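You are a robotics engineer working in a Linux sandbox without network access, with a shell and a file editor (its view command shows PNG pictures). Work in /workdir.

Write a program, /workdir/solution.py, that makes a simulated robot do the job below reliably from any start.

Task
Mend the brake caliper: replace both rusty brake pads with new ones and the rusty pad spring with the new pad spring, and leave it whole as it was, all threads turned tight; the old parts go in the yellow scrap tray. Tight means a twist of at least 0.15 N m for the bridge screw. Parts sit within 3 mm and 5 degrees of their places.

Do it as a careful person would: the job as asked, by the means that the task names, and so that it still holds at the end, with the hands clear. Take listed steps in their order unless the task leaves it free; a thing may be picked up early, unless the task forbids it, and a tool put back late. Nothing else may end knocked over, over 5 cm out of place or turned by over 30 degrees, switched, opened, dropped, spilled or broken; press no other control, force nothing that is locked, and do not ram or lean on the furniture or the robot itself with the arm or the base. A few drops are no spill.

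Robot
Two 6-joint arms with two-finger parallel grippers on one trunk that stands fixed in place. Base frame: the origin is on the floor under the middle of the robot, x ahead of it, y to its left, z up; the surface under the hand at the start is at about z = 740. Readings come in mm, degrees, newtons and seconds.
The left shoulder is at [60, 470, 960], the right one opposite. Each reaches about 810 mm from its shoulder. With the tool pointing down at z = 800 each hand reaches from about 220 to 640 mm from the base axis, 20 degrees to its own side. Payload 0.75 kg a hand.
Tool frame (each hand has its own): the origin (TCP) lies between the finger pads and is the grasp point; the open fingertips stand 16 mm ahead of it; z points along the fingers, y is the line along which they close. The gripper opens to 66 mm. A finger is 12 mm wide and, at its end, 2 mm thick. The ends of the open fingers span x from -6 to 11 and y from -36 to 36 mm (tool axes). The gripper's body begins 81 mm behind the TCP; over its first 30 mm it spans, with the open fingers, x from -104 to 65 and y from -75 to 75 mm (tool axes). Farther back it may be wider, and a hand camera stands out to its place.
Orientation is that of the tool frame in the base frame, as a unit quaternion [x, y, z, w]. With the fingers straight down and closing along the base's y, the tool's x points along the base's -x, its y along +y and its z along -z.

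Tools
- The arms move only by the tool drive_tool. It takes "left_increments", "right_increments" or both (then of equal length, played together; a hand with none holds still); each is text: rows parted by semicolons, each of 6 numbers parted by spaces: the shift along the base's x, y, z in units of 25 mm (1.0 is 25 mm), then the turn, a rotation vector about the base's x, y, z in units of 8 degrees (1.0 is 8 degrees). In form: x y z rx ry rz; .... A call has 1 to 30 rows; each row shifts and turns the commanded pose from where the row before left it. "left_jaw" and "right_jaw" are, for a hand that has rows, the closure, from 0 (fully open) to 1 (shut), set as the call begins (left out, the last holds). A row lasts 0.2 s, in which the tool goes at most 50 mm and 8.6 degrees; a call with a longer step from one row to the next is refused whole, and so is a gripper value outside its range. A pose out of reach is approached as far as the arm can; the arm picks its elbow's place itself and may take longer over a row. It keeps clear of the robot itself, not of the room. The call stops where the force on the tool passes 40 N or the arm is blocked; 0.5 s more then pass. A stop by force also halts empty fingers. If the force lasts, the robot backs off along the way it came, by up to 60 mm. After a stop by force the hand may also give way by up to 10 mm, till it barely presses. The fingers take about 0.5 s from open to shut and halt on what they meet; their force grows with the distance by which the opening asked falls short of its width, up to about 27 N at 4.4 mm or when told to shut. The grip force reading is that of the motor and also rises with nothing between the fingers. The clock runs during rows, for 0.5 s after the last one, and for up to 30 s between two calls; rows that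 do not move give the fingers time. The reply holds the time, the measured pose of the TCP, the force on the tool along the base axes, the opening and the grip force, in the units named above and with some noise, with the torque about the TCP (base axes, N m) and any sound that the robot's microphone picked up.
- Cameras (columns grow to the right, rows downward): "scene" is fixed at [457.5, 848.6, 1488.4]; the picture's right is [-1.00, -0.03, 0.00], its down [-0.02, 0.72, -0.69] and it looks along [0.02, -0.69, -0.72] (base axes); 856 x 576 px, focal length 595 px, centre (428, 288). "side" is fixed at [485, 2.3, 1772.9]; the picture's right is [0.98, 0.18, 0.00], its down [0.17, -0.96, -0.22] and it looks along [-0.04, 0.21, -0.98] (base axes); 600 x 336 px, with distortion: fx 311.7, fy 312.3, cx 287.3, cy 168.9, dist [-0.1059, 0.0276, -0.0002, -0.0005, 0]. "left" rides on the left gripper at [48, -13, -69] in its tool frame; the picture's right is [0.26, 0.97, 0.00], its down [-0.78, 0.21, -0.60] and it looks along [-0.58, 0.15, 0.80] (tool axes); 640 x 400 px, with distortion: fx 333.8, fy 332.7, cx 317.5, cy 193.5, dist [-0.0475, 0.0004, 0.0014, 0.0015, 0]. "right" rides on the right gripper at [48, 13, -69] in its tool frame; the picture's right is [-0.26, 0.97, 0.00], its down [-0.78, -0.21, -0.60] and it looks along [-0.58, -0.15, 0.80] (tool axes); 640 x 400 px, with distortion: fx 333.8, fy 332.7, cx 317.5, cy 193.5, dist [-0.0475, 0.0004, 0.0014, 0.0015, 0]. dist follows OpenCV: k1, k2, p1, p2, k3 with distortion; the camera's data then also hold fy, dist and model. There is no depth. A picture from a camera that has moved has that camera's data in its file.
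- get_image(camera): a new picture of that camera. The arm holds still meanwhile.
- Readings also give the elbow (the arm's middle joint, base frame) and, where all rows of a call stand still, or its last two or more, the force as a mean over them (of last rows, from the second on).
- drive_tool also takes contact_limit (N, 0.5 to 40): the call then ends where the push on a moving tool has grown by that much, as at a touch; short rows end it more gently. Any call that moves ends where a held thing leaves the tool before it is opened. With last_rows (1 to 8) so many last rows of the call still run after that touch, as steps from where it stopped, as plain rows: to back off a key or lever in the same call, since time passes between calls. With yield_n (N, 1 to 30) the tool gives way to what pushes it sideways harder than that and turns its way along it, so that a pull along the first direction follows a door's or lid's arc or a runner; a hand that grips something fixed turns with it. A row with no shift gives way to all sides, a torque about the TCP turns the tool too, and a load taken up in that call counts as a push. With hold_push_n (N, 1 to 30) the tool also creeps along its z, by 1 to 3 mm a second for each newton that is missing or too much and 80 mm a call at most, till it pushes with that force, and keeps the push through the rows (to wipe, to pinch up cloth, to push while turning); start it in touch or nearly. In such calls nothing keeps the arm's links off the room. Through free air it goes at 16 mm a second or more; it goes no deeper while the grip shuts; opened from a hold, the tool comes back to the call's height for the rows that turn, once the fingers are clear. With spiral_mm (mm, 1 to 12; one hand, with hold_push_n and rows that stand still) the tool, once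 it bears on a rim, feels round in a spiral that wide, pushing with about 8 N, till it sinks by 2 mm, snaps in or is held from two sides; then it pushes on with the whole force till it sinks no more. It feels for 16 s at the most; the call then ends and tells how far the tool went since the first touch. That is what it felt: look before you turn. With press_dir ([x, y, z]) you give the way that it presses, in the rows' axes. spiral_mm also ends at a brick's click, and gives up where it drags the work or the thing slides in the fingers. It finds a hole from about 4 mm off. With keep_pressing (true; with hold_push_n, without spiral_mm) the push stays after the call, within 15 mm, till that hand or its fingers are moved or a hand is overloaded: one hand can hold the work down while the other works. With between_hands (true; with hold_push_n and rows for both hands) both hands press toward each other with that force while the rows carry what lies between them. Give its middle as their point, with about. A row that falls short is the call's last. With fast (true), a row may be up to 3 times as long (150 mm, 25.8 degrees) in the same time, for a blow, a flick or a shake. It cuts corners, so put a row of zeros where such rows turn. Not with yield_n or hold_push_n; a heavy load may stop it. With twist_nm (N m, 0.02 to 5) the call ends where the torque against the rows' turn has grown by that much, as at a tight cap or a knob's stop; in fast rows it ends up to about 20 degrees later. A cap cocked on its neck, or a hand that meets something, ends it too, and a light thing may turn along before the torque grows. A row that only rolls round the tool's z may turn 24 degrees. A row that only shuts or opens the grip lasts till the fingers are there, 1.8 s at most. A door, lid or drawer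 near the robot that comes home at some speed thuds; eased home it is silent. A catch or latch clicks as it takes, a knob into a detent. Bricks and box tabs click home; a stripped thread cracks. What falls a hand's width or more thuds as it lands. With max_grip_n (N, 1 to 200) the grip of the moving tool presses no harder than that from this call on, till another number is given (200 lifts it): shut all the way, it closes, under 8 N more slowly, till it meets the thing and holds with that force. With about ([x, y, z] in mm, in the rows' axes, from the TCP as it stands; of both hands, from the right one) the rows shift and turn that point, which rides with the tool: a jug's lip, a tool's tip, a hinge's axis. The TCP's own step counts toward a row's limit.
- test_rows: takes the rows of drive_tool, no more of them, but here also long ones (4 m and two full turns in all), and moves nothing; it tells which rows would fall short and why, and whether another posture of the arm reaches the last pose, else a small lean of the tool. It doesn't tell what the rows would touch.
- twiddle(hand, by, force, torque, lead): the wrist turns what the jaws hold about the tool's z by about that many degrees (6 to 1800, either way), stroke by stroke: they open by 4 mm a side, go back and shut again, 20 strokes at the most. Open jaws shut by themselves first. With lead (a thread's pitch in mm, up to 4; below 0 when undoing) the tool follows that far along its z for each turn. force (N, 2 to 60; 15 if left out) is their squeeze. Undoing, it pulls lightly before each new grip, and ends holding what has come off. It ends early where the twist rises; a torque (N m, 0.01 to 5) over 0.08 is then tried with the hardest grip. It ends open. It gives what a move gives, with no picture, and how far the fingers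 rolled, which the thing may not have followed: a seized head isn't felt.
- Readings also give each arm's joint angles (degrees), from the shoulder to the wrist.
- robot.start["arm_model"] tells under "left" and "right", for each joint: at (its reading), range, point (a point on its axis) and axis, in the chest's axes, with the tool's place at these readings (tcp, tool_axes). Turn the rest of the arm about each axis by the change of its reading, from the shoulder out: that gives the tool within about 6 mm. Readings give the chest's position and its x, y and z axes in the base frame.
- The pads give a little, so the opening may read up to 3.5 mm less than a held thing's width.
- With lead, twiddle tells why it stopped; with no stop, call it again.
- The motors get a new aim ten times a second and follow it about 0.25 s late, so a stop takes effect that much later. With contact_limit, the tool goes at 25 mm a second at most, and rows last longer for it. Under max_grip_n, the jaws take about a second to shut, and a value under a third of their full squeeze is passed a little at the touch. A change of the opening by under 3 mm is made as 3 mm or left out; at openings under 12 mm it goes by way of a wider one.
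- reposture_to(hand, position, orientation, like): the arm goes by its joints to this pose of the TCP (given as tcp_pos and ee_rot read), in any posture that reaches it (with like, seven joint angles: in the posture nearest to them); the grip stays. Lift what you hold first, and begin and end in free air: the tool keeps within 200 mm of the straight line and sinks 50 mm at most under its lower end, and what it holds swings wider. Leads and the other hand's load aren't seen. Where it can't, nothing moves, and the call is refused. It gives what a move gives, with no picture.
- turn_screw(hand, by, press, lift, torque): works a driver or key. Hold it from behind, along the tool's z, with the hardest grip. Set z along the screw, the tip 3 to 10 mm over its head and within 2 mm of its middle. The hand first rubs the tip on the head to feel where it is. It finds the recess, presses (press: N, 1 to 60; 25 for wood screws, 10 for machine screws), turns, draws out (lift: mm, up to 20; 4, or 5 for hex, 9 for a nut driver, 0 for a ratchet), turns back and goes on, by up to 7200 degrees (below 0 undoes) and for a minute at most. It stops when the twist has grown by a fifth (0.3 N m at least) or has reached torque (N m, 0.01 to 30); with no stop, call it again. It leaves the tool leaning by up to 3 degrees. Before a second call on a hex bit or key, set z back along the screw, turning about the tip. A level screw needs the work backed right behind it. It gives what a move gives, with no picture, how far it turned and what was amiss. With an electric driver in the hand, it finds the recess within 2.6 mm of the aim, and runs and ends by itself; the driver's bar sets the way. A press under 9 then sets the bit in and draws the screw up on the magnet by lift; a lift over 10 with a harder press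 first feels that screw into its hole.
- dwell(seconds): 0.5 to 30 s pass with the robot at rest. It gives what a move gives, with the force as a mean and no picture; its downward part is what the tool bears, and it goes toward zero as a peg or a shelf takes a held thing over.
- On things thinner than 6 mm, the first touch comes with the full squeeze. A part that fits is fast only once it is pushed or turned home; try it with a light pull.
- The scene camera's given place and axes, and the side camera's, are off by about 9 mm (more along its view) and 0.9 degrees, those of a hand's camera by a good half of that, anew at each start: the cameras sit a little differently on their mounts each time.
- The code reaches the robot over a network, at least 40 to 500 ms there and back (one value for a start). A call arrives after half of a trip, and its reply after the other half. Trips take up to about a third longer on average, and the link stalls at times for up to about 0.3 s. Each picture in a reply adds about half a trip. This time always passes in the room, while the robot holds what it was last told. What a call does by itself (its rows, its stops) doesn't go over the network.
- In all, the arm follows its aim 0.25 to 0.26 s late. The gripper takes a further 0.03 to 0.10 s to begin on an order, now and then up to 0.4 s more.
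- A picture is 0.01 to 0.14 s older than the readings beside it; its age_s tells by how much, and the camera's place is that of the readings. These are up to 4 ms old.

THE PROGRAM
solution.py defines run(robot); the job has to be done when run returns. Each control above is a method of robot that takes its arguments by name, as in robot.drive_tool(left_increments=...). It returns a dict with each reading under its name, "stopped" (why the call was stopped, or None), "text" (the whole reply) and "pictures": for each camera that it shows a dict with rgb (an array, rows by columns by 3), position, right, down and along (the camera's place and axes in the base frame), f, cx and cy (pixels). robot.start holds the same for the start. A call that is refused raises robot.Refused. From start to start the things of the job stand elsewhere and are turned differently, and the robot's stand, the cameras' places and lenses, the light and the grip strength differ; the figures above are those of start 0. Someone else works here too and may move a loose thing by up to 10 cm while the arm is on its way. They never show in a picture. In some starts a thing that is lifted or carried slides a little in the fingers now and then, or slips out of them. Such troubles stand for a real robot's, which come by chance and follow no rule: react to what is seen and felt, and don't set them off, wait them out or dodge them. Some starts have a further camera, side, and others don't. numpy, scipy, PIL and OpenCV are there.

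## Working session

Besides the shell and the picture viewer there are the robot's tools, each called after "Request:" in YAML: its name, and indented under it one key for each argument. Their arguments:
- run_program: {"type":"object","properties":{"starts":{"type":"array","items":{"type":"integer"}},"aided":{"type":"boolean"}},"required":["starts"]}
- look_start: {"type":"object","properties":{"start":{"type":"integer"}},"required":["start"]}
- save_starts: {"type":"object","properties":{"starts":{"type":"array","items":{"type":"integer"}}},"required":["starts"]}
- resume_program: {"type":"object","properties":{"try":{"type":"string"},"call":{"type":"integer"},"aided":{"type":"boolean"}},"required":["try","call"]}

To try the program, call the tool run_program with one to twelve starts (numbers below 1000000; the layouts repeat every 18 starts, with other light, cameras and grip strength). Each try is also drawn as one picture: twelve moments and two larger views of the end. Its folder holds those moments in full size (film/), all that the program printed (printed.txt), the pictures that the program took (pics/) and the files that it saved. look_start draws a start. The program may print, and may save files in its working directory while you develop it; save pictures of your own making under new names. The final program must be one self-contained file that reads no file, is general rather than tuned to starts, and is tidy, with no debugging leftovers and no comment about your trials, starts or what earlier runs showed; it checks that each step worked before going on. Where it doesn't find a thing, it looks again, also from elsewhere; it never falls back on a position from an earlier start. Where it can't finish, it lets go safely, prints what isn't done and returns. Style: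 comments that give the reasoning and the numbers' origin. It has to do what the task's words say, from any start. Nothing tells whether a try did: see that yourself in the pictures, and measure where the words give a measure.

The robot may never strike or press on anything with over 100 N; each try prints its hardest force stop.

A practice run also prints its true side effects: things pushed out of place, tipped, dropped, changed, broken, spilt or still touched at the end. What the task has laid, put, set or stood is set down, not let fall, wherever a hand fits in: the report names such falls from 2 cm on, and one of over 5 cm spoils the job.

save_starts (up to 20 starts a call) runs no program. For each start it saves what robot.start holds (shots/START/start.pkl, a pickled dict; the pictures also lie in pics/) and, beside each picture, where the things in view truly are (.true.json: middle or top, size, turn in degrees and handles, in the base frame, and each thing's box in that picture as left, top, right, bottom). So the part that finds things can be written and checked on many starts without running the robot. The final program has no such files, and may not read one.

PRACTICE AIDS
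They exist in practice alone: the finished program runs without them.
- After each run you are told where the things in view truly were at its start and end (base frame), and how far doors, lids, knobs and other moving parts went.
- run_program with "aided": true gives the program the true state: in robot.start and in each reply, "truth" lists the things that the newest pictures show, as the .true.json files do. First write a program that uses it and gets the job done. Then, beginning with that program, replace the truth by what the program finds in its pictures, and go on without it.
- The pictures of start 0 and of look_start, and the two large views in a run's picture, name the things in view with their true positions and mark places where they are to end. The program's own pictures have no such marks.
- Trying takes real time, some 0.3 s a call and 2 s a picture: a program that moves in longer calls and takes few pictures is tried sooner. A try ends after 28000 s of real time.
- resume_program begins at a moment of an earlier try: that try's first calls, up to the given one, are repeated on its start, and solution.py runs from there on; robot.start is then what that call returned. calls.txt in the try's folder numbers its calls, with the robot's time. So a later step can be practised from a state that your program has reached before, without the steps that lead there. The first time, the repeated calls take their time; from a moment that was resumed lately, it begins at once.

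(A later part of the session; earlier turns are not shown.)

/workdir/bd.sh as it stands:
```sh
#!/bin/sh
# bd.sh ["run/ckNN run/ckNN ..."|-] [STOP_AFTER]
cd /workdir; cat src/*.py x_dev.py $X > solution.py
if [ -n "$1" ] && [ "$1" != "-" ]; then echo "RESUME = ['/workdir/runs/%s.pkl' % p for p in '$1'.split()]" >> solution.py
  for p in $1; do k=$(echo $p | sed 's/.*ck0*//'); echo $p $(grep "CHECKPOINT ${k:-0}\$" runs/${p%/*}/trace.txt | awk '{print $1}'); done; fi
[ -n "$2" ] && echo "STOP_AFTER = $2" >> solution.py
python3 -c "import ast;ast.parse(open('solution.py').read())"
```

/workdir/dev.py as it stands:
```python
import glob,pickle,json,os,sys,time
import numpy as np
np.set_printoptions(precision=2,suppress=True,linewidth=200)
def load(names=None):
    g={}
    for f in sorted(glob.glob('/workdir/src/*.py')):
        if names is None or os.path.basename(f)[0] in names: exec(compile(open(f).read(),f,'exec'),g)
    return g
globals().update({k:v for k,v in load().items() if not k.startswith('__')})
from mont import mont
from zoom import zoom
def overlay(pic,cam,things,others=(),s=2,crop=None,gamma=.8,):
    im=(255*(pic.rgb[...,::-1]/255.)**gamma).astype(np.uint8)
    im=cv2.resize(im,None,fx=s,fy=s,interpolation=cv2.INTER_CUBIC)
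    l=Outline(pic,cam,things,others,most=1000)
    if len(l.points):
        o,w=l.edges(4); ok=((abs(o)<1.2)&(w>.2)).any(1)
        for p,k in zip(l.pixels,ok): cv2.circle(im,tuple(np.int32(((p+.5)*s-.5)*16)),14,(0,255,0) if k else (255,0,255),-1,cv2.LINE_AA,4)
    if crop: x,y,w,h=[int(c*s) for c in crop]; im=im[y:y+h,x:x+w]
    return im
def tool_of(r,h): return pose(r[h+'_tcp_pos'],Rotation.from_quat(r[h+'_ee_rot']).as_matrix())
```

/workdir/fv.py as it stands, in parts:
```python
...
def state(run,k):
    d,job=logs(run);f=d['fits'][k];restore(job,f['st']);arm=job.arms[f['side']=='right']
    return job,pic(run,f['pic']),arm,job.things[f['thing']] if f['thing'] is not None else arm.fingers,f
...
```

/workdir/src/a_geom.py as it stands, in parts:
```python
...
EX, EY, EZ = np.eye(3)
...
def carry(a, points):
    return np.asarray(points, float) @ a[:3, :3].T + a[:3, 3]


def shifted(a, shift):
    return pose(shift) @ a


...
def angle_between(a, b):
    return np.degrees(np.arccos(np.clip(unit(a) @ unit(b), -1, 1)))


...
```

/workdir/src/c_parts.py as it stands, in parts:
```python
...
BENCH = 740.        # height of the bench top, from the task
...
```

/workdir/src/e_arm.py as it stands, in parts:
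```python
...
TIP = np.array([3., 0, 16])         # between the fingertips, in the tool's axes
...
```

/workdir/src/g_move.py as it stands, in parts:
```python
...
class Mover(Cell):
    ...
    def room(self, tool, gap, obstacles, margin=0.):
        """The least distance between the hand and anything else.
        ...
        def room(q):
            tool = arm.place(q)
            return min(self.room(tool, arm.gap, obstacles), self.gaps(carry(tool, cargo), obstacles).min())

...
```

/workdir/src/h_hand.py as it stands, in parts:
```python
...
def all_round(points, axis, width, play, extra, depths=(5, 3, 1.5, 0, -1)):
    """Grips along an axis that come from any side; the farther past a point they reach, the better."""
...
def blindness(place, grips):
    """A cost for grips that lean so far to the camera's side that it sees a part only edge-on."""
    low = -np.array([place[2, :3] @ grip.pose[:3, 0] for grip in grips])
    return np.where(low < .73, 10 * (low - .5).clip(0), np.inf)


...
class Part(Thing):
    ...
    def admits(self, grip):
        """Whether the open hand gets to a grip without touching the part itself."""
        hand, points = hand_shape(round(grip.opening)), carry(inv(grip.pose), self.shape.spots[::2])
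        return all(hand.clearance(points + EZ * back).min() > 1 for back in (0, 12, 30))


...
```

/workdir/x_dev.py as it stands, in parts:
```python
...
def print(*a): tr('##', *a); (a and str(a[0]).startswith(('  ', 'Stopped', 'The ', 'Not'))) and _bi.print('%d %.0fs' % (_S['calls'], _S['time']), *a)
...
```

```bash
cd /workdir && cat src/j_job.py
```

```text
# ---------------------------------------------------------------------------------------------
# The job.
# ---------------------------------------------------------------------------------------------

def make_pad(name, plate, lining):
    # The tab is 4.7 thick and stands 12 mm over the deck; the fingertips stop 2.5 mm above that.
    grips = pinches((-4.65, 0, 22.5), EX, 4.5, 10)
    # A pad that lies flat can be stood up by the edges of its tab, or only moved by its body.
    makeshifts = [*all_round([(-4.65, 0, 21), (-4.65, 0, 24)], EY, 27.5, 12, 1),
                  *all_round([(-4.65, 0, 26)], EX, 4.5, 10, 1),
                  *all_round([(0, y, z) for y in (-30, 0, 30) for z in (-22, 3)], EX, 13.5, 12, 2),
                  *all_round([(x, y, -9) for x in (-3, 3) for y in (-25, 25)], EZ, 45.4, 12, 3)]
    return Part(name, pad_shape(plate, lining), plate, 360, 64, grips, makeshifts,
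                [(rot_y(90), 25), (rot_y(-90), 30)])


def make_spring(name, paint):
    # By the sides of its hump; across its ends only if it cannot be reached otherwise.
    grips = pinches((0, 0, 3.5), EY, 20, 10) + pinches((0, 0, 4), EX, 37.3, 10, 4)
    makeshifts = [grip for skew in (-30, -15, 0, 15, 30) for slant in (-16, -8, 0, 8, 16) for x in (-10, 0, 10)
                  for grip in pinches((x, 0, 3.5), rot_z(skew) @ EY, 20, 12 + abs(skew) / 5,
                                      1 + abs(skew) / 10 + abs(slant) / 5, slant)]
    makeshifts += [*all_round([(0, -9, 6), (0, 9, 6)], EX, 37.3, 10, 2),
                   *all_round([(x, 0, z) for x in (-12, 12) for z in (8, 11)], EY, 18.5, 12, 2),
                   *all_round([(0, -29, .4), (0, 29, .4)], EX, 37.3, 10, 3, (8, 5))]
    # From its back it is taken by one wing and turned until it stands on the other, past upright;
    # let go, it tips over the right way up.
    tilts = [(rot_x(side * angle), angle / 3) for angle in (25, 45, 60, 67, 74) for side in (1, -1)]
    return Part(name, spring_shape(paint), paint, 180, 28, grips, makeshifts, [*tilts, (rot_x(180), 50)])


def make_bridge():
    return Part("bridge", bridge_shape(), YELLOW, 180, 30, pinches((0, 0, 9.5), EX, 25.2, 7),
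                all_round([(0, y, 12) for y in (-25, 0, 25)], EX, 25.2, 10, 1))


PAD_SEATS = [pose((side * PAD_SEAT, 0, PAD_HEIGHT), rot_z(90 + 90 * side)) for side in (-1, 1)]
SPRING_SEATS = [pose((0, 0, SPRING_SEAT), rot_z(yaw)) for yaw in (0, 180)]
BRIDGE_SEATS = [pose((0, 0, DECK), rot_z(yaw)) for yaw in (0, 180)]
SCREW_SEATS = [pose((0, side * SCREW_SPAN, HEAD_SEAT)) for side in (1, -1)]


class Job(Handler):
    def __init__(self, robot):
        self.caliper = Thing("caliper", caliper_shape(), RED, resting(0, 180))
        self.rack = Thing("rack", rack_shape(), BLUE, resting(0, 180))
        self.key = Thing("hex key", key_shape(), GREEN, resting(0, 360))
        self.tray = Thing("scrap tray", tray_shape(), YELLOW, resting(0, 180))
        self.bridge = make_bridge()
        self.screws = [Thing(which + " screw", screw_shape()) for which in ("first", "second")]
        self.old_pads = [make_pad("rusty pad", RUST, RUST) for _ in range(2)]
        self.new_pads = [make_pad("new pad", BLUE, DIM) for _ in range(2)]
        self.old_spring, self.new_spring = make_spring("rusty spring", RUST), make_spring("new spring", STEEL)
        self.unsure, self.bridge_stuck = [], False
        super().__init__(robot, [self.caliper, self.rack, self.key, self.tray, self.bridge, *self.screws,
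                                 *self.old_pads, *self.new_pads, self.old_spring, self.new_spring])

    def steps(self):
        first, second = self.screws
        return [("find the parts", self.survey),
                ("undo the first screw", lambda: Spinner(self, first).undo()),
                ("undo the second screw", lambda: Spinner(self, second).undo()),
                ("take off the bridge", self.remove_bridge),
                ("scrap the rusty spring", lambda: self.scrap(self.old_spring)),
                ("scrap the first rusty pad", lambda: self.scrap(self.old_pads[0])),
                ("scrap the second rusty pad", lambda: self.scrap(self.old_pads[1])),
                ("fit the first new pad", lambda: self.fit_pad(1)),
                ("fit the second new pad", lambda: self.fit_pad(2)),
                ("fit the new spring", self.fit_spring),
                ("put the bridge back", self.fit_bridge),
                ("drop the first screw into its hole", lambda: Spinner(self, first).centre()),
                ("drop the second screw into its hole", lambda: Spinner(self, second).centre()),
                ("tighten the first screw", lambda: self.tighten(first)),
                ("tighten the second screw", lambda: self.tighten(second))]

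    def attempt(self, step):
        """Runs a step. After a mishap it frees the hand and begins that step again."""
        for tries_left in range(11, -1, -1):
            try:
                self.free_hand()
                return step()
            except Trouble as trouble:
                if isinstance(trouble, Lost):
                    self.forget(trouble.thing)
                if not tries_left:
                    raise
                print("  %s; trying again" % trouble)

    def free_hand(self):
        """Sets down what the hand holds, or draws it back from what it is at."""
        arm = self.busy
        if arm and arm.held:
            self.put_aside(arm)
        elif arm and self.room(arm.place(), arm.gap, self.scenery()) < 5:
            arm.open_to(max(arm.gap, 20))
            arm.glide(backed(arm.place(), 30), 5)

    def let_down(self):
        """The last resort for a held part: straight down onto whatever is below, and let go."""
        arm = self.busy
        if arm and arm.held:
            for _ in range(25):
                if arm.lower(raised(arm.place(), -12), 6, presses=(2,)) > 6:
                    break
            self.release(arm, None, arm.held.place(), spread(5, 5))

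    def withdraw(self):
        """Leaves the hands empty and clear of the work, however the job has ended."""
        for action in (self.free_hand, self.let_down, lambda: self.use(None)):
            try:
                action()
            except Trouble as trouble:
                print("  %s" % trouble)

    def need(self, thing):
        """Looks for a thing unless its place is known."""
        fallen = isinstance(thing, Part) and thing.last is not None
        if not (thing.known() or (fallen and self.locate(thing)) or self.find(thing, 6 if fallen else 30)):
            raise Trouble("the %s is nowhere to be seen" % thing.name)

    def locate(self, part):
        """Finds a part that has fallen or been moved, whichever way up and wherever it has come to rest."""
        part.doubted = True
        for point in islice(self.leads(part), 5):
            # What shows in the tray may be other scrap that has toppled, so it is tried last.
            for place in sorted(self.whereabouts(part, point), key=self.in_tray):
                self.lay(part, place)
                if part.base is self.tray and part.paint == RUST:
                    return True
                if sum(self.inspect(part, 190, bearing) for bearing in (-50, 50)):
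                    return True
                self.put(part, None, None, SURE)
        return False

    def lay(self, part, place):
        """Believes a part at a pose: in or on a fixture that it touches, else on the bench."""
        touched = [base for base in (self.caliper, self.rack)
                   if base.shape.clearance(carry(inv(base.place()) @ place, part.shape.spots)).min() < 3]
        base = self.tray if self.in_tray(place) else touched[0] if touched else None
        flat = level(place, [rest for rest, _ in part.stances])
        if base:
            self.put(part, base, inv(base.place()) @ place, spread(2, 3))
        elif abs(place - flat)[2, 3] < 4 and angle_between(place[2, :3], flat[2, :3]) < 6:
            self.put(part, None, flat, upright_doubt(flat, 2, 2) + spread(.4, 1))
        else:
            self.put(part, None, place, spread(2, 3))

    def in_tray(self, place):
        return self.tray.known() and (abs(carry(inv(self.tray.place()), place[:3, 3])) < (72, 97, 55)).all()

    def seated(self, part, seats):
        """Whether a part sits within the task's 3 mm and 5 degrees, less what the pictures may err."""
        if part.base is not self.caliper:
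            return False
        misses = [change_between(seat, part.on(self.caliper)) for seat in seats]
        return any(norm(miss[:3]) < 2.7 and norm(miss[3:]) < 4.3 for miss in misses)

    def survey(self):
        for arm in self.arms:
            self.learn_fingers(Picture(self.robot.start["pictures"][arm.side]), arm)
        for arm in self.arms:
            self.go(arm, PARKED)
        for part, seat in [(self.bridge, BRIDGE_SEATS[0]), *zip(self.screws, SCREW_SEATS),
                           *zip(self.old_pads, PAD_SEATS), (self.old_spring, SPRING_SEATS[0])]:
            self.put(part, self.caliper, seat, SURE)
        self.need(self.caliper)
        # Views from several sides tell each arm's joint errors apart.
        for arm in sorted(self.arms, key=lambda each: each is not self.busy):
            seen = [self.inspect(self.caliper, distance, bearing, [arm], [self.bridge])
                    for distance, bearing in ((300, 0), (230, -70), (200, 70), (180, 140), (180, -130))]
            if sum(seen) < 2:
                raise Lost(self.caliper, "does not show to the %s hand" % arm.side)
        for pad, x in zip(self.new_pads, (-27, 27)):
            self.put(pad, self.rack, pose((x, 0, 36)), SURE)
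        self.need(self.rack)
        self.sort_out_pads()
        if not self.key.known():
            self.find(self.key, tries=5)    # only to keep clear of it
        self.need(self.new_spring)
        self.need(self.tray)
        self.floor = BENCH

    def sort_out_pads(self):
        """Tells which way each new pad's lining faces, by which of the two outlines fits better."""
        agreed = np.zeros((2, 2))
        for bearing in (-60, 60):
            self.inspect(self.rack, 200, bearing)
            arm = self.busy
            picture = self.snap(arm)
            for k, pad in enumerate(self.new_pads):
                for flip in (0, 1):
                    place = pad.place() @ pose(rotation=rot_z(180 * flip))
                    agreed[k, flip] += fit(picture, arm.camera(), [(pad.shape, place)], self.scenery(arm, [pad]),
                                           spread(.4, .4), place[:3, 3]).count
        for pad, flip in zip(self.new_pads, agreed.argmax(1)):
            self.put(pad, self.rack, pad.local @ pose(rotation=rot_z(180 * flip)), spread((.7, 1.5, .5), 1))

    def take(self, part, places, lift, care=1., extra=0.):
        """Gets a part into a hand that can bring it to one of the places, by way of the bench if need be."""
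        for _ in range(6):
            self.need(part)
            cost, arm, grip, relay = self.plan(part, places, lift, care, extra)
            if np.isinf(cost):
                self.bring_out(part)
                continue
            self.pick(arm, part, grip)
            if relay is None:
                return arm
            self.set_down(arm, None, relay)
        raise Trouble("no good grip on the " + part.name)

    def best_place(self, arm, places, lift, extra=0.):
        """Of these places, the one that suits the grip the hand has; the last 3 mm the part may drop."""
        part = arm.held
        costs = self.strains([arm.grip], places, lift)[self.arms.index(arm), :, 0] + extra
        _, index = cheapest(costs, lambda p: self.clear(part, raised(places[p], 3), arm.grip))
        if index is None:
            raise Trouble("the %s cannot be put in its place from this grip" % part.name)
        return places[index]

    def remove_bridge(self):
        """The loose screws hang in the bridge and go with it."""
        self.need(self.bridge)
        if self.bridge_stuck and self.seated(self.bridge, BRIDGE_SEATS):
            # It did not come off before, so a screw may still be in its thread.
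            self.seat_screws()
            for screw in self.screws:
                Spinner(self, screw).undo()
        self.bridge_stuck = False
        if self.bridge.base is self.caliper:
            self.hang_screws(SCREW_FREE)
            places = self.bench_places(self.bridge)
            way = norm(places[:, :3, 3] - self.caliper.place()[:3, 3], axis=1) / 200
            # The middle of the bench is the only part that both arms reach; it is kept free.
            extra = way + 3 * (abs(places[:, 1, 3]) < 130)
            try:
                arm = self.take(self.bridge, places, 25, extra=extra)
            except Stuck:
                self.bridge_stuck = True
                raise
            self.hang_screws(0)
            self.set_down(arm, None, self.best_place(arm, places, 25, extra))
        self.hang_screws(9)

    def hang_screws(self, rise):
        for screw, seat in zip(self.screws, SCREW_SEATS):
            self.put(screw, self.bridge, raised(seat, rise - DECK), SURE)

    def tray_places(self, part):
        """Poses on the tray's floor, 12 mm from its wall and 15 mm from the other scrap."""
        others = [(each.shape, each.on(self.tray)) for each in self.riders(self.tray) if each is not self.tray]
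        places = []
        for local in (pose((x, y, TRAY_FLOOR + part.rests[0][2, 3] - BENCH), rot_z(yaw))
                      for x in range(-48, 49, 16) for y in range(-72, 73, 18) for yaw in range(0, 360, 20)):
            points = carry(local, part.shape.spots[::8])
            if (abs(points[:, :2]) < (63, 88)).all() and all(
                    shape.clearance(carry(inv(place), points)).min() > 15 for shape, place in others):
                places.append(local)
        return self.tray.place() @ np.array(places).reshape(-1, 4, 4)

    def scrap(self, part):
        self.need(self.tray)
        self.need(part)
        if part.base is self.tray:
            return
        if not self.inspect(self.tray, 300):
            raise Lost(self.tray, "is not where it was")
        places = self.tray_places(part)
        # Scrap goes near the wall, which leaves room for the rest.
        extra = -abs(carry(inv(self.tray.place()), places[:, :3, 3])[:, 0]) / 100 + .5
        arm = self.take(part, places, 50, extra=extra)
        local = inv(self.tray.place()) @ self.best_place(arm, places, 50, extra)
        self.travel(arm, self.carrying(arm, raised(self.tray.place() @ local, 50)))
        if not self.shows_paint(self.check_hold(arm, self.tray), arm, self.tray):
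            self.forget(self.tray)
            self.need(self.tray)
            local = inv(self.tray.place()) @ self.best_place(arm, self.tray_places(part), 50)
        self.set_down(arm, self.tray, local)

    def fit_pad(self, count):
        """Sees to it that so many new pads are seated."""
        for pad in self.new_pads:
            self.need(pad)
        pads = [pad for pad in self.new_pads if not self.seated(pad, PAD_SEATS)]
        if len(pads) <= 2 - count:
            return
        places = self.caliper.place() @ np.array(
            [seat for seat in PAD_SEATS if not any(self.seated(pad, [seat]) for pad in self.new_pads)])
        # A pad that has gone astray comes first; else the pairing that strains the arms least.
        pads.sort(key=lambda pad: (pad.base is not self.caliper, pad.base is self.rack))
        if len(pads) == 2 and pads[0].base is self.rack:
            costs = [sum(self.plan(pad, place[None], pad.draw, 2)[0] for pad, place in zip(order, places))
                     for order in (pads, pads[::-1])]
            pads, places = pads[::1 if costs[0] < costs[1] else -1], places[:1]
        arm = self.take(pads[0], places, pads[0].draw, 2)
        seat = self.hover(arm, places, 70)
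        # The window is 2 mm longer than the pad; the slot beside the disc 1.5 mm wider.
        out = EX * np.sign(seat[0, 3])
        self.corner_first(arm, seat, EY, 41, 52, 10, [
            (6, -4.5, -3.5 * out, 1), (-7, -4.5, -3.5 * out, 1), (-7, 4.5, 3 * out, 1), (-10, 5.5, 3 * out, .3),
            (-16, 3.5, 3 * out, 0), (-30, 1, 3 * out, 0), (-48, 0, out, 0)])
        self.seat(arm, seat)

    def fit_spring(self):
        self.need(self.new_spring)
        if self.seated(self.new_spring, SPRING_SEATS):
            return
        places = self.caliper.place() @ np.array(SPRING_SEATS)
        arm = self.take(self.new_spring, places, 28, 2)
        seat = self.hover(arm, places, 35)
        # It passes between the tabs, 18 mm above its seat, with 1.8 mm to spare on either side.
        self.corner_first(arm, seat, EX, 19, 18, 15, [
            (5, -3.5, ORIGIN, 1), (-5, -3.5, ORIGIN, 1), (-5, 4, ORIGIN, 1), (-9, 3.5, ORIGIN, 0)])
        arm.settle(self.carrying(arm, raised(self.caliper.place() @ seat, 9)), 1, 2)
        self.seat(arm, seat)

    def hover(self, arm, places, height):
        """Brings the held part over the seat that suits its grip, by way of a place from which both
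        show well. Returns that seat in the caliper's axes."""
        seat = inv(self.caliper.place()) @ self.best_place(arm, places, height)
        for back in (45, 0):
            tool = backed(self.carrying(arm, raised(self.caliper.place() @ seat, height)), back)
            if arm.joints_for(tool) is not None:
                self.travel(arm, tool)
                self.check_hold(arm, self.caliper)
        self.best_place(arm, self.caliper.place() @ seat[None], height)     # it may have slid on the way
        return seat

    def corner_first(self, arm, seat, along, half, rim, tilt, stages):
        """Enters a close opening with one lower corner, then slides to that end and levels out.

        The arm's aim scatters by more than the play, but a tilted part has several mm of it.
        Each stage gives that corner's height over the rim, its shift toward its own end, a
        further shift, and the share of the tilt that is left. All is in the caliper's axes."""
        def tool(end, height, shift, aside, tilted):
            corner = seat[:3, 3] + end * half + bottom
            local = turned(seat, np.cross(EZ, end) * tilt * tilted, corner)
            return self.carrying(arm, self.caliper.place() @ shifted(local, end * shift + aside + EZ * (rim + height)))

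        bottom = EZ * arm.held.shape.corners[:, 2].min()
        ends = sorted((along, -along), key=lambda each: arm.strain(tool(each, *stages[0])))
        if arm.strain(tool(ends[1], *stages[0])) > 6:
            ends[1] = ends[0]
        for end in (ends[0], ends[0], ends[1]):
            arm.glide(tool(end, *stages[0]), 5)
            arm.settle(tool(end, *stages[0]), 1.2, 2, carry(arm.held.on(arm), bottom))
            self.check_hold(arm, self.caliper)
            lowest = carry(arm.held.on(arm), bottom)
            arm.settle(tool(end, *stages[0]), 1.2, 2, lowest)
            if all(arm.lower(tool(end, *stage), 2.5, lowest, (0, 3)) < 3.5 for stage in stages[1:]):
                return
            arm.glide(raised(arm.place(), arm.miss(tool(end, *stages[0]))[2] + 10), 4)
            self.check_hold(arm, self.caliper)
        raise Trouble("the %s does not go into the caliper" % arm.held.name)

    def seat(self, arm, seat):
        """Lowers the part until it bears, lets it go, and measures how it sits."""
        part = arm.held
        high = arm.lower(self.carrying(arm, self.caliper.place() @ seat), 1)
        if high > 5:
            arm.glide(raised(arm.place(), part.draw), 4)
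            raise Trouble("the %s does not reach its seat" % part.name)
        self.release(arm, self.caliper, seat, spread(1.5, 2.5))
        if not sum([self.sees(arm, part), self.inspect(part, 170, 60, [arm])]):
            raise Lost(part, "does not show in its seat")
        if not self.seated(part, [seat]):
            raise Trouble("the %s sits askew" % part.name)

    def fit_bridge(self):
        self.need(self.bridge)
        if self.seated(self.bridge, BRIDGE_SEATS):
            return self.seat_screws()
        places = self.caliper.place() @ np.array(BRIDGE_SEATS)
        self.inspect(self.bridge, 170, 90)
        arm = self.take(self.bridge, places, 30, 2)
        self.hang_screws(0)
        seat = self.hover(arm, places, 30)

        def tool(height, shift=ORIGIN):
            return self.carrying(arm, shifted(self.caliper.place() @ seat, shift + EZ * height))

        arm.glide(tool(16), 4)
        arm.settle(tool(16), .8, 1.5)
        high = arm.lower(tool(0), 1.5, presses=(2, 4))
        # Its hollow feet go over bushes 4 mm high; on top of them it circles until it drops.
        for radius in (1.5, 3, 4.5):
            for angle in range(0, 360, 90):
                if high > 2:
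                    arm.follow(arm.path_through([tool(-3, rot_z(angle + more) @ EX * radius)
                                                 for more in (22, 45, 67, 90)]), touching=True)
                    high = -arm.miss(tool(0))[2]
        if high > 2:
            arm.glide(tool(30), 4)
            raise Trouble("the bridge does not sit down")
        self.release(arm, self.caliper, seat, spread(.5, .5))
        self.seat_screws()

    def seat_screws(self):
        for screw, place in zip(self.screws, SCREW_SEATS):
            self.put(screw, self.caliper, raised(place, SCREW_FREE), spread(.3, 1))

    def tighten(self, screw):
        if not Spinner(self, screw).tighten():
            self.unsure.append("the twist on the %s read too low" % screw.name)


def run(robot):
    job = Job(robot)
    steps = job.steps()
    try:
        while steps:
            print(steps[0][0])
            job.attempt(steps[0][1])
            steps.pop(0)
        print("Not done: %s." % "; ".join(job.unsure) if job.unsure else "The caliper is mended.")
    except Trouble as trouble:
        print("Stopped, since %s. Not done: %s." % (trouble, "; ".join(name for name, _ in steps)))
    job.withdraw()
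```

```bash
cd /workdir && cat x_dev.py x_drop.py fv.py mk.sh trv.sh; ls runs
```

```text
# ---- development harness ----
import pickle as _pk, time as _tm, traceback as _tb, builtins as _bi
np.set_printoptions(precision=1, suppress=True, linewidth=250)
RESUME = None
STOP_AFTER = None
LIMIT = 4500
_T = open('trace.txt', 'w', buffering=1)
_S = dict(calls=0, time=0., truth=None, pics=0, job=None, origin=None, depth=0)
def tr(*a): _bi.print('%4d %5.0f' % (_S['calls'], _S['time']), *a, file=_T)
def print(*a): tr('##', *a); (a and str(a[0]).startswith(('  ', 'Stopped', 'The ', 'Not'))) and _bi.print('%d %.0fs' % (_S['calls'], _S['time']), *a)
class _Spy:
    def __init__(s, robot): s._r, s.start, s.Refused = robot, robot.start, robot.Refused
    def __getattr__(s, name):
        f = getattr(s._r, name)
        def g(**k):
            _S['calls'] += 1
            if _S['time'] > LIMIT: raise RuntimeError('harness time limit')
            try: r = f(**k)
            except s.Refused as e: tr('REFUSED', name, e); raise
            _S['time'] = r.get('time', _S['time'])
            if name == 'get_image':
                _S['pics'] += 1; t = r.get('truth'); _S['truth'] = t['things'] if isinstance(t, dict) else t; _S['data'] = r['pictures'][k['camera']]
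            else:
                extra = [l for l in r['text'].split('\n') if not l.startswith(('chest', 'left_', 'right_', 'time', 'left ', 'right '))]
                if r.get('stopped') or 'out of reach' in r['text'] or 'sound' in r['text'] or 'hear' in r['text']: tr('REPLY', name, r.get('stopped'), '|', ' '.join(extra)[:200])
            return r
        return g
_NAMES = {'new pad': ('new brake pad', 0), 'rusty pad': ('rusty brake pad', 0), 'new spring': ('new pad spring', 6.3), 'rusty spring': ('rusty pad spring', 6.3),
          'bridge': ('pad bridge', 8), 'first screw': ('bridge screw', -8.5), 'second screw': ('bridge screw', -8.5), 'scrap tray': ('yellow scrap tray', 20)}
def _rel(thing):
    job = _S['job']; P = thing.place()
    if job.caliper.known():
        C = job.caliper.place(); C = C @ pose(rotation=rot_z(180 * (C[0, 0] < 0))); P = inv(C) @ P
    return P
def _vs(thing):
    if thing.name not in _NAMES or not thing.known(): return ''
    n, dz = _NAMES[thing.name]; P = _rel(thing); c = carry(P, (0, 0, dz)); s = 'at %s yaw %.0f tilt %.0f' % (c, yaw_of(P), angle_between(P[:3, 2], EZ))
    ts = [t for t in _S['truth'] or [] if t['name'] == n]
    if ts and _S['origin'] is not None:
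        t = min(ts, key=lambda t: norm(t['centre'] - _S['origin'] - c))
        s += ' ERR %s yaw %.0f tilt %s' % (c - (t['centre'] - _S['origin']), wrapped(yaw_of(P) - t['yaw'] - 90, 180), t.get('tilt'))
    return s
_fits = []
_fit = fit
def fit(*a, **k): r = _fit(*a, **k); _S['fit'] = r; return r
def _wrap(cls, name, before=None, after=None):
    f = getattr(cls, name)
    def g(self, *a, **k):
        if before: before(self, *a, **k)
        r = f(self, *a, **k)
        if after: after(r, self, *a, **k)
        return r
    setattr(cls, name, g)
def _state(job):
    ref = lambda b: None if b is None else ('arm', job.arms.index(b)) if b in job.arms else ('thing', job.things.index(b))
    plain = lambda o, skip: {k: v for k, v in vars(o).items() if k not in skip and isinstance(v, (int, float, str, bool, np.ndarray, np.generic, type(None)))}
    return dict(state=job.state.copy(), doubt=job.doubt.copy(), things=[(ref(t.base), plain(t, ('errors', 'base', 'span', 'paint'))) for t in job.things],
                arms=[(ref(a.held), plain(a, ('errors', 'held', 'span'))) for a in job.arms], busy=ref(job.busy), job=plain(job, ('state', 'doubt', 'busy')), casts=job.casts)
def _restore(job, st):
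    de = lambda r: None if r is None else (job.arms if r[0] == 'arm' else job.things)[r[1]]
    job.state[:] = st['state']; job.doubt[:] = st['doubt']; job.busy = de(st['busy']); vars(job).update(st['job']); job.casts = st['casts']
    for t, (b, v) in zip(job.things, st['things']): vars(t).update(v); t.base = de(b)
    for a, (h, v) in zip(job.arms, st['arms']): vars(a).update(v); a.held = de(h)
def _b_learn(self, picture, arm, thing, along=(), **k): _S['pre'] = _state(self); _S['was'] = inv(arm.camera()) @ thing.place()
def _a_learn(ok, self, picture, arm, thing, along=(), **k):
    f = _S['fit']; now = inv(arm.camera()) @ thing.place(); d = change_between(np.eye(4), inv(_S['was']) @ now, thing.shape.middle)
    tr('  learn#%d p%d' % (len(_fits), _S['pics']), arm.side[0], thing.name, 'ok' if ok else 'NO', '%d/%.2f' % (f.count, f.share), 'd %.1f/%.1f' % (norm(d[:3]), norm(d[3:])), _vs(thing))
    st = _S['pre']; st['doubt'] = st['doubt'].astype(np.float32)
    _fits.append(dict(pic=_S['pics'], call=_S['calls'], side=arm.side, thing=self.things.index(thing) if thing in self.things else None, along=[self.things.index(x) for x in along], k=k, st=st, ok=ok, truth=_S['truth']))
_wrap(Cell, 'learn', _b_learn, _a_learn)
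_pics = {}
def _a_pic(p, self, camera): _pics[_S['pics']] = dict(_S['data'], rgb=cv2.imencode('.jpg', np.asarray(_S['data']['rgb'], np.uint8), [1, 97, cv2.IMWRITE_JPEG_SAMPLING_FACTOR, cv2.IMWRITE_JPEG_SAMPLING_FACTOR_444])[1], camera=camera)
_wrap(Cell, 'picture', None, _a_pic)
_drv = []
_wrap(Arm, 'drive', lambda self, aims, *a, **k: _S.update(d0=(self.joints.copy(), self.aim.copy())), lambda r, self, aims, *a, **k: _drv.append(dict(
    side=self.side, call=_S['calls'], t=_S['time'], q0=_S['d0'][0], aim0=_S['d0'][1], aims=np.array(aims), q=self.joints.copy(), aim=self.aim.copy(), sag=self.sag.copy(), touching=self.touching,
    held=bool(self.held), stop=r, k=k, M=self.reply[self.side + '_moment'], F=self.reply[self.side + '_wrist_force'], gap=self.gap)))
_wrap(Arm, 'settle', lambda self, *a, **k: _S.update(c0=_S['calls']), lambda r, self, target, s=0, u=0, point=TIP, **k: tr('  settle', r, _S['calls'] - _S['c0'], self.miss(target, point)))
_wrap(Arm, 'lower', None, lambda r, self, target, e=0, point=TIP, *a, **k: tr('  lower %.1f' % r, self.miss(target, point)))
_wrap(Arm, 'shut', None, lambda r, self: tr('  shut %.1f force %.0f' % (self.gap, self.reply[self.side + '_gripper_force'])))
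_wrap(Handler, 'pick', lambda self, arm, part, g: tr('pick', part.name, arm.side, 'w', g.width, 'x%.1f' % g.extra, 'lean %.0f' % angle_between((part.place() @ g.pose)[:3, 2], -EZ), arm.rough_joints(part.place() @ g.pose).round(), _vs(part)))
_wrap(Handler, 'set_down', lambda self, arm, base, local: tr('set_down', base and base.name, local[:3, 3], '%.0f' % yaw_of(local)))
_wrap(Handler, 'release', lambda self, arm, base, local, d: tr('release', _vs(arm.held), 'lead', (arm.aim - arm.joints - arm.sag)))
_wrap(Mover, 'find', lambda self, thing, *a, **k: tr('find', thing.name), lambda r, self, thing, *a, **k: tr('found', r, r and thing.place()[:3, 3], r and round(yaw_of(thing.place()))))
_wit = []
_wrap(Mover, 'witnesses', None, lambda r, self, point: _wit.append(dict(pics=list(range(_S['pics'] - len(r) + 1, _S['pics'] + 1)), cams=[w.camera for w in r], st=_state(self), truth=_S['truth'], point=point)))
_wrap(Mover, 'whereabouts', lambda self, part, near: tr('whereabouts', part.name, near), lambda r, self, part, near: (_wit[-1].update(thing=self.things.index(part), found=r), tr(' wit#%d' % (len(_wit) - 1), *['%s up %s' % (p[:3, 3], p[2, :3]) for p in r])))
_wrap(Job, 'locate', None, lambda r, self, part: tr('located', r, part.base and part.base.name, r and part.place()[2, :3], _vs(part)))
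_wrap(Handler, 'plan_aside', None, lambda r, self, part, *a: tr('aside', r[0].side, 'rel', r[1].pose[:3, 2], 'tip', carry(r[1].pose, TIP), 'w', r[1].width, 'to', r[2][:3, 3], 'up', r[2][2, :3], 'lean %.0f' % angle_between((r[2] @ r[1].pose)[:3, 2], -EZ)))
_wrap(Handler, 'refit', lambda self, p, arm: _S.update(was0=arm.held.on(arm)), lambda r, self, p, arm: tr('  refit', change_between(_S['was0'], arm.held.on(arm), TIP), 'gap %.1f' % arm.gap))
_wrap(Spinner, '__init__', None, lambda r, self, *a: tr('spinner', self.arm.side, self.lean, self.low, self.high))
_wrap(Spinner, 'let_go', lambda self, held: tr(' stroke', 'ok' if held else 'MISS', 'gap %.1f' % self.arm.gap, 'flats', self.flats, 'rise %.1f' % self.rise()))
_wrap(Spinner, 'lifts_out', None, lambda r, self: tr(' lifts', r))
_wrap(Spinner, 'force_on', None, lambda r, self, a: tr(' twist %.2f' % r))
_job_init, _steps, _attempt, _run = Job.__init__, Job.steps, Job.attempt, run
def _init(self, robot):
    _job_init(self, robot); _S['job'] = self
    if RESUME:
        ck = _pk.load(open(RESUME, 'rb')); _restore(self, ck['st']); _S.update(calls=ck['calls'], origin=ck['origin'], first=ck['step'], album=ck['album'])
        self.album = [(np.unpackbits(g).reshape(400, 640) > 0, Lens(dict(l, rgb=np.zeros((400, 640)))), c) for g, l, c in ck['album']]
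        r = robot.dwell(seconds=.5)
        for a in self.arms: a.note(r)
Job.__init__ = _init
def _my_steps(self):
    st = _steps(self); _S['names'] = [n for n, _ in st]; _S['k'] = _S.get('first', 0)
    return st[_S['k']:STOP_AFTER]
Job.steps = _my_steps
def _my_attempt(self, step):
    alb = [(np.packbits(g), dict(f=l.focal[0], fy=l.focal[1], cx=l.centre[0], cy=l.centre[1], dist=l.dist), c) for g, l, c in self.album]
    _pk.dump(dict(st=_state(self), calls=_S['calls'], origin=_S['origin'], step=_S['k'], album=alb), open('ck%02d.pkl' % _S['k'], 'wb'))
    tr('CHECKPOINT', _S['k']); _S['k'] += 1
    return _attempt(self, step)
Job.attempt = _my_attempt
def run(robot):
    spy = _Spy(robot); t0 = _tm.time()
    global RESUME
    if isinstance(RESUME, list):
        r = robot.dwell(seconds=.5); here = np.r_[r['left_tcp_pos'], r['right_tcp_pos']]
        def off(p):
            st = _pk.load(open(p, 'rb'))['st']; s0 = _pk.load(open(p.rsplit('/', 1)[0] + '/start.pkl', 'rb'))
            class R: start = s0
            return norm(here - np.concatenate([Arm(R, side).forward(v['joints'])[:3, 3] for side, (_, v) in zip(('left', 'right'), st['arms'])]))
        RESUME = min(RESUME, key=off); _bi.print('resume', RESUME[14:], '%.1f' % off(RESUME))
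    if RESUME: spy.start = _pk.load(open(RESUME.rsplit('/', 1)[0] + '/start.pkl', 'rb'))
    else:
        t = robot.start.get('truth'); t = t['things'] if isinstance(t, dict) else t
        b = [x for x in t or [] if x['name'] == 'pad bridge']
        if b: _S['origin'] = np.array([*b[0]['centre'][:2], 740.])
    _pk.dump(dict(spy.start), open('start.pkl', 'wb'))
    try: _run(spy)
    except Exception: e = _tb.format_exc(); tr(e); _bi.print(e[-700:])
    finally:
        _pk.dump(dict(fits=_fits, pics=_pics, drv=_drv, wit=_wit), open('fits.pkl', 'wb'))
        _bi.print('calls %d pics %d sim %.0fs real %.0fs cpu %.0fs' % (_S['calls'], _S['pics'], _S['time'], _tm.time() - t0, _tm.process_time()))


# ---- drop test: lets parts fall on purpose to practise the recovery ----
CYCLES = [('pad', 'bench'), ('spring', 'bench'), ('pad', 'caliper'), ('pad', 'rack'), ('spring', 'caliper'), ('pad', 'tray')]
def _cycle(job, kind, where, rng):
    part = job.new_spring if kind == 'spring' else job.new_pads[0]
    def get():
        places = job.bench_places(part); return job.take(part, places, 40, extra=norm(places[:, :2, 3] - (400, 0), axis=1) / 200)
    box_ = {}
    def first():
        arm = get()
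        for _ in range(300):
            base = dict(bench=None, caliper=job.caliper, rack=job.rack, tray=job.tray)[where]
            xy = base.place()[:2, 3] + rng.normal(0, 25, 2) if base else rng.uniform((340, -250), (540, 250))
            top = dict(bench=0, caliper=125, rack=70, tray=40)[where]
            P = pose((*xy, part.rests[0][2, 3] + top + (rng.uniform(40, 160) if not base else rng.uniform(25, 50))), turn(rng.normal(0, 10, 3) * (1, 1, 0)) @ rot_z(rng.uniform(0, 360)))
            tool = job.carrying(arm, P)
            if arm.strain(tool) < 5 and job.gaps(carry(P, part.shape.corners), job.scenery(without=[part])).min() > 15 and job.room(tool, 40, job.scenery(without=[part])) > 15: break
        else: job.put_aside(arm); return
        job.travel(arm, tool); arm.drive([], jaw=1 - (arm.gap + 14) / 66, rest=6); job.forget(part); box_['t'] = _S['time']
        print('  DROP', kind, where, P[:3, 3])
    _attempt(job, first)
    if 't' not in box_: return
    def second():
        job.need(part)
        print('   at', part.base and part.base.name, 'up', part.place()[2, :3], _vs(part))
        arm = get()
        job.put_aside(arm); ok = job.sees(arm, part)
        print('   back', ok, '%.0fs' % (_S['time'] - box_['t']), _vs(part))
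    _attempt(job, second)
def _drop_steps(self):
    rng = np.random.default_rng(int(abs(self.arms[0].joints).sum() * 1000) + SEED)
    st = [_steps(self)[0]] + [('cycle', lambda c=c: _cycle(self, *c, rng)) for c in CYCLES]
    _S['k'] = _S.get('first', 0); return st[_S['k']:STOP_AFTER]
Job.steps = _drop_steps
def _once(self, step):
    global _attempt
    keep, _attempt = _attempt, (lambda s, f: f()) if _S.get('k') else _attempt
    def g():
        global _attempt
        _attempt = keep; step()
    return _my_attempt(self, g)
Job.attempt = _once
SEED = 0
# offline replay of logged fits:  fv.py run:fit run:fit ...  -> v/fv.png
from dev import *
import cv2
G=Job.__init__.__globals__
_runs={}
def logs(run):
    if run not in _runs:
        _runs.clear()
        d=pickle.load(open('runs/%s/fits.pkl'%run,'rb'));st=pickle.load(open('runs/%s/start.pkl'%run,'rb'))
        class R: start=st
        _runs[run]=d,Job(R)
    return _runs[run]
def restore(job,st):
    de=lambda r:None if r is None else (job.arms if r[0]=='arm' else job.things)[r[1]]
    job.state[:]=st['state'];job.doubt[:]=st['doubt'];job.busy=de(st['busy']);vars(job).update(st['job'])
    for t,(b,v) in zip(job.things,st['things']): vars(t).update({k:x for k,x in v.items() if k!='paint'});t.base=de(b)
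    for a,(h,v) in zip(job.arms,st['arms']): vars(a).update(v);a.held=de(h)
def pic(run,n):
    d,job=logs(run);p=d['pics'][n];return Picture(dict(p,rgb=cv2.imdecode(p['rgb'],1)),job.casts[p['camera']])
def state(run,k):
    d,job=logs(run);f=d['fits'][k];restore(job,f['st']);arm=job.arms[f['side']=='right']
    return job,pic(run,f['pic']),arm,job.things[f['thing']] if f['thing'] is not None else arm.fingers,f
def tile(job,p,arm,thing,size=330,paint=None):
    px=p.pixels(carry(inv(arm.camera())@thing.place(),thing.shape.corners));lo,hi=px.min(0),px.max(0);w=min(400,max(hi-lo)+40);c=np.clip((lo+hi)/2,w/2,p.size-w/2)
    s=size/w;crop=(*(c-w/2),w,w);im=overlay(p,arm.camera(),[(thing.shape,thing.place())],job.scenery(arm,[thing]),s,crop);out=[cv2.resize(im,(size,size))]
    if paint is not None:
        x,y,w,_=map(int,crop);out.append(cv2.resize(cv2.cvtColor(np.uint8(255*p.paint[paint][y:y+w,x:x+w]),cv2.COLOR_GRAY2BGR),(size,size)))
    return np.vstack(out)
if __name__=='__main__':
    ims=[]
    for a in sys.argv[1:]:
        run,k=a.split(':');job,p,arm,thing,f=state(run,int(k));ims.append(tile(job,p,arm,thing,paint=thing.paint))
    cv2.imwrite('v/fv.png',np.hstack(ims))
export OMP_NUM_THREADS=1 OPENBLAS_NUM_THREADS=1
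(timeout 550 python3 mock.py $1 > m1.txt 2>&1) & timeout 550 python3 mock.py $2; wait; cat m1.txt
#!/bin/sh
# trv.sh run from to : trace without the routine caliper fits
awk -v a=$2 -v b=$3 '$1>=a && $1<=b' /workdir/runs/$1/trace.txt | grep -v "caliper ok\|CHECKPOINT" | sed 's/  */ /g; s/\[ /[/g; s/ \]/]/g; s/learn#/#/; s/ tilt / t/g; s/ yaw / y/g' | cut -c1-${4:-150}
025_start0
025_start1
025_start10
025_start15
025_start16
025_start17
025_start2
025_start3
025_start5
025_start6
025_start7
025_start9
026_start2
027_start0
027_start1
027_start4
027_start9
028_start0
028_start1
028_start4
028_start9
029_start0
029_start15
029_start17
029_start2
029_start6
029_start7
030_start17
031_start6
032_start0
032_start11
032_start14
032_start15
032_start2
032_start4
032_start7
032_start8
033_start15
034_start0
```

```bash
cd /workdir && ./bd.sh && cat > t_flip2.py <<'E'
from fv import *
job,p,arm,thing,f=state('032_start2',191);job.floor=BENCH;sp=job.new_spring
rest=sp.stances[-1][0]
print(rest.round(1))
grips=all_round([(0,-29,.4)],EX,37.3,10,3,(8,5,3,1))
for g in grips:
    l0=angle_between((rest@g.pose)[:3,2],-EZ)
    if l0>62: continue
    T=shifted(rest,(450,0,.5))@g.pose
    ups=[(round(angle_between(up[:3,2],EZ)),round(angle_between((up@g.pose)[:3,2],-EZ)),round(job.room(shifted(up,(450,0,.5))@g.pose,47,[],3.5),1)) for up,_ in sp.stances if up[2,2]>.1 and angle_between((up@g.pose)[:3,2],-EZ)<70]
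    if ups: print('lean %.0f'%l0,carry(g.pose,TIP).round(),'blind',blindness(rest,[g]),'room %.1f'%job.room(T,47,[],3.5),'admits',sp.admits(g),ups)
E
python3 t_flip2.py
```

```text
[[  1.    0.    0.    0. ]
 [  0.   -1.   -0.    0. ]
 [  0.    0.   -1.  752.6]
 [  0.    0.    0.    1. ]]
lean 60 [  0. -22.   4.] blind [inf] room -8.9 admits True [(60, 60, np.float64(16.2)), (67, 53, np.float64(37.4)), (74, 46, np.float64(56.5))]
lean 60 [  0. -25.   3.] blind [inf] room -7.4 admits True [(60, 60, np.float64(17.7)), (67, 53, np.float64(39.2)), (74, 46, np.float64(56.5))]
lean 60 [  0. -26.   2.] blind [inf] room -6.4 admits True [(60, 60, np.float64(18.7)), (67, 53, np.float64(40.4)), (74, 46, np.float64(56.5))]
lean 60 [  0. -28.   1.] blind [inf] room -5.4 admits True [(60, 60, np.float64(19.7)), (67, 53, np.float64(41.6)), (74, 46, np.float64(56.5))]
lean 60 [  0. -22.   4.] blind [0.] room -31.6 admits True [(60, 60, np.float64(38.9)), (67, 53, np.float64(54.3)), (74, 46, np.float64(56.5))]
lean 60 [  0. -25.   3.] blind [0.] room -30.1 admits True [(60, 60, np.float64(40.4)), (67, 53, np.float64(56.1)), (74, 46, np.float64(56.5))]
lean 60 [  0. -26.   2.] blind [0.] room -29.1 admits True [(60, 60, np.float64(41.4)), (67, 53, np.float64(56.5)), (74, 46, np.float64(56.5))]
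lean 60 [  0. -28.   1.] blind [0.] room -28.1 admits True [(60, 60, np.float64(42.4)), (67, 53, np.float64(56.5)), (74, 46, np.float64(56.5))]
lean 50 [  0. -23.   6.] blind [inf] room 3.7 admits True [(67, 63, np.float64(12.5)), (74, 56, np.float64(32.6))]
lean 50 [  0. -25.   4.] blind [inf] room 5.7 admits True [(67, 63, np.float64(13.9)), (74, 56, np.float64(34.3))]
lean 50 [  0. -27.   2.] blind [inf] room 6.9 admits True [(67, 63, np.float64(14.8)), (74, 56, np.float64(35.4))]
lean 50 [  0. -28.   1.] blind [inf] room 8.2 admits True [(67, 63, np.float64(15.7)), (74, 56, np.float64(36.5))]
lean 50 [  0. -23.   6.] blind [0.] room -6.4 admits True [(67, 63, np.float64(37.7)), (74, 56, np.float64(52.0))]
lean 50 [  0. -25.   4.] blind [0.] room -4.5 admits True [(67, 63, np.float64(39.0)), (74, 56, np.float64(53.7))]
lean 50 [  0. -27.   2.] blind [0.] room -3.2 admits True [(67, 63, np.float64(39.9)), (74, 56, np.float64(54.8))]
lean 50 [  0. -28.   1.] blind [0.] room -1.9 admits True [(67, 63, np.float64(40.9)), (74, 56, np.float64(55.9))]
lean 40 [  0. -24.   7.] blind [1.43] room 3.4 admits True [(74, 66, np.float64(8.1))]
lean 40 [  0. -26.   4.] blind [1.43] room 5.7 admits True [(74, 66, np.float64(9.3))]
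lean 40 [  0. -27.   3.] blind [1.43] room 7.2 admits True [(74, 66, np.float64(10.1))]
lean 40 [  0. -28.   1.] blind [1.43] room 8.7 admits True [(74, 66, np.float64(10.9))]
lean 40 [  0. -24.   7.] blind [0.] room 3.4 admits True [(74, 66, np.float64(35.6))]
lean 40 [  0. -26.   4.] blind [0.] room 5.7 admits True [(74, 66, np.float64(36.8))]
lean 40 [  0. -27.   3.] blind [0.] room 7.2 admits True [(74, 66, np.float64(37.6))]
lean 40 [  0. -28.   1.] blind [0.] room 8.7 admits True [(74, 66, np.float64(38.4))]
lean 40 [  0. -34.   7.] blind [0.] room 3.4 admits True [(74, 66, np.float64(-20.2))]
lean 40 [  0. -32.   4.] blind [0.] room 5.7 admits True [(74, 66, np.float64(-19.0))]
lean 40 [  0. -31.   3.] blind [0.] room 7.2 admits True [(74, 66, np.float64(-18.1))]
lean 40 [  0. -30.   1.] blind [0.] room 8.7 admits True [(74, 66, np.float64(-17.3))]
lean 40 [  0. -34.   7.] blind [1.43] room 3.4 admits True [(74, 66, np.float64(-47.7))]
lean 40 [  0. -32.   4.] blind [1.43] room 5.7 admits True [(74, 66, np.float64(-46.4))]
lean 40 [  0. -31.   3.] blind [1.43] room 7.2 admits True [(74, 66, np.float64(-45.6))]
lean 40 [  0. -30.   1.] blind [1.43] room 8.7 admits True [(74, 66, np.float64(-44.8))]
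lean 50 [  0. -35.   6.] blind [0.] room -6.4 admits True [(67, 63, np.float64(-15.7)), (74, 56, np.float64(-3.7))]
lean 50 [  0. -33.   4.] blind [0.] room -4.5 admits True [(67, 63, np.float64(-14.3)), (74, 56, np.float64(-2.0))]
lean 50 [  0. -31.   2.] blind [0.] room -3.2 admits True [(67, 63, np.float64(-13.4)), (74, 56, np.float64(-0.9))]
lean 50 [  0. -30.   1.] blind [0.] room -1.9 admits True [(67, 63, np.float64(-12.5)), (74, 56, np.float64(0.2))]
lean 50 [  0. -35.   6.] blind [inf] room 3.7 admits True [(67, 63, np.float64(-40.9)), (74, 56, np.float64(-23.2))]
lean 50 [  0. -33.   4.] blind [inf] room 5.7 admits True [(67, 63, np.float64(-39.5)), (74, 56, np.float64(-21.5))]
lean 50 [  0. -31.   2.] blind [inf] room 6.9 admits True [(67, 63, np.float64(-38.6)), (74, 56, np.float64(-20.4))]
lean 50 [  0. -30.   1.] blind [inf] room 8.2 admits True [(67, 63, np.float64(-37.7)), (74, 56, np.float64(-19.2))]
lean 60 [  0. -36.   4.] blind [0.] room -31.6 admits True [(60, 60, np.float64(-11.3)), (67, 53, np.float64(0.9)), (74, 46, np.float64(2.0))]
lean 60 [  0. -33.   3.] blind [0.] room -30.1 admits True [(60, 60, np.float64(-9.8)), (67, 53, np.float64(2.7)), (74, 46, np.float64(4.1))]
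lean 60 [  0. -32.   2.] blind [0.] room -29.1 admits True [(60, 60, np.float64(-8.8)), (67, 53, np.float64(3.9)), (74, 46, np.float64(5.5))]
lean 60 [  0. -30.   1.] blind [0.] room -28.1 admits True [(60, 60, np.float64(-7.8)), (67, 53, np.float64(5.1)), (74, 46, np.float64(6.9))]
lean 60 [  0. -36.   4.] blind [inf] room -8.9 admits True [(60, 60, np.float64(-34.1)), (67, 53, np.float64(-16.0)), (74, 46, np.float64(2.0))]
lean 60 [  0. -33.   3.] blind [inf] room -7.4 admits True [(60, 60, np.float64(-32.6)), (67, 53, np.float64(-14.2)), (74, 46, np.float64(4.1))]
lean 60 [  0. -32.   2.] blind [inf] room -6.4 admits True [(60, 60, np.float64(-31.6)), (67, 53, np.float64(-13.0)), (74, 46, np.float64(5.5))]
lean 60 [  0. -30.   1.] blind [inf] room -5.4 admits True [(60, 60, np.float64(-30.6)), (67, 53, np.float64(-11.8)), (74, 46, np.float64(6.9))]
```

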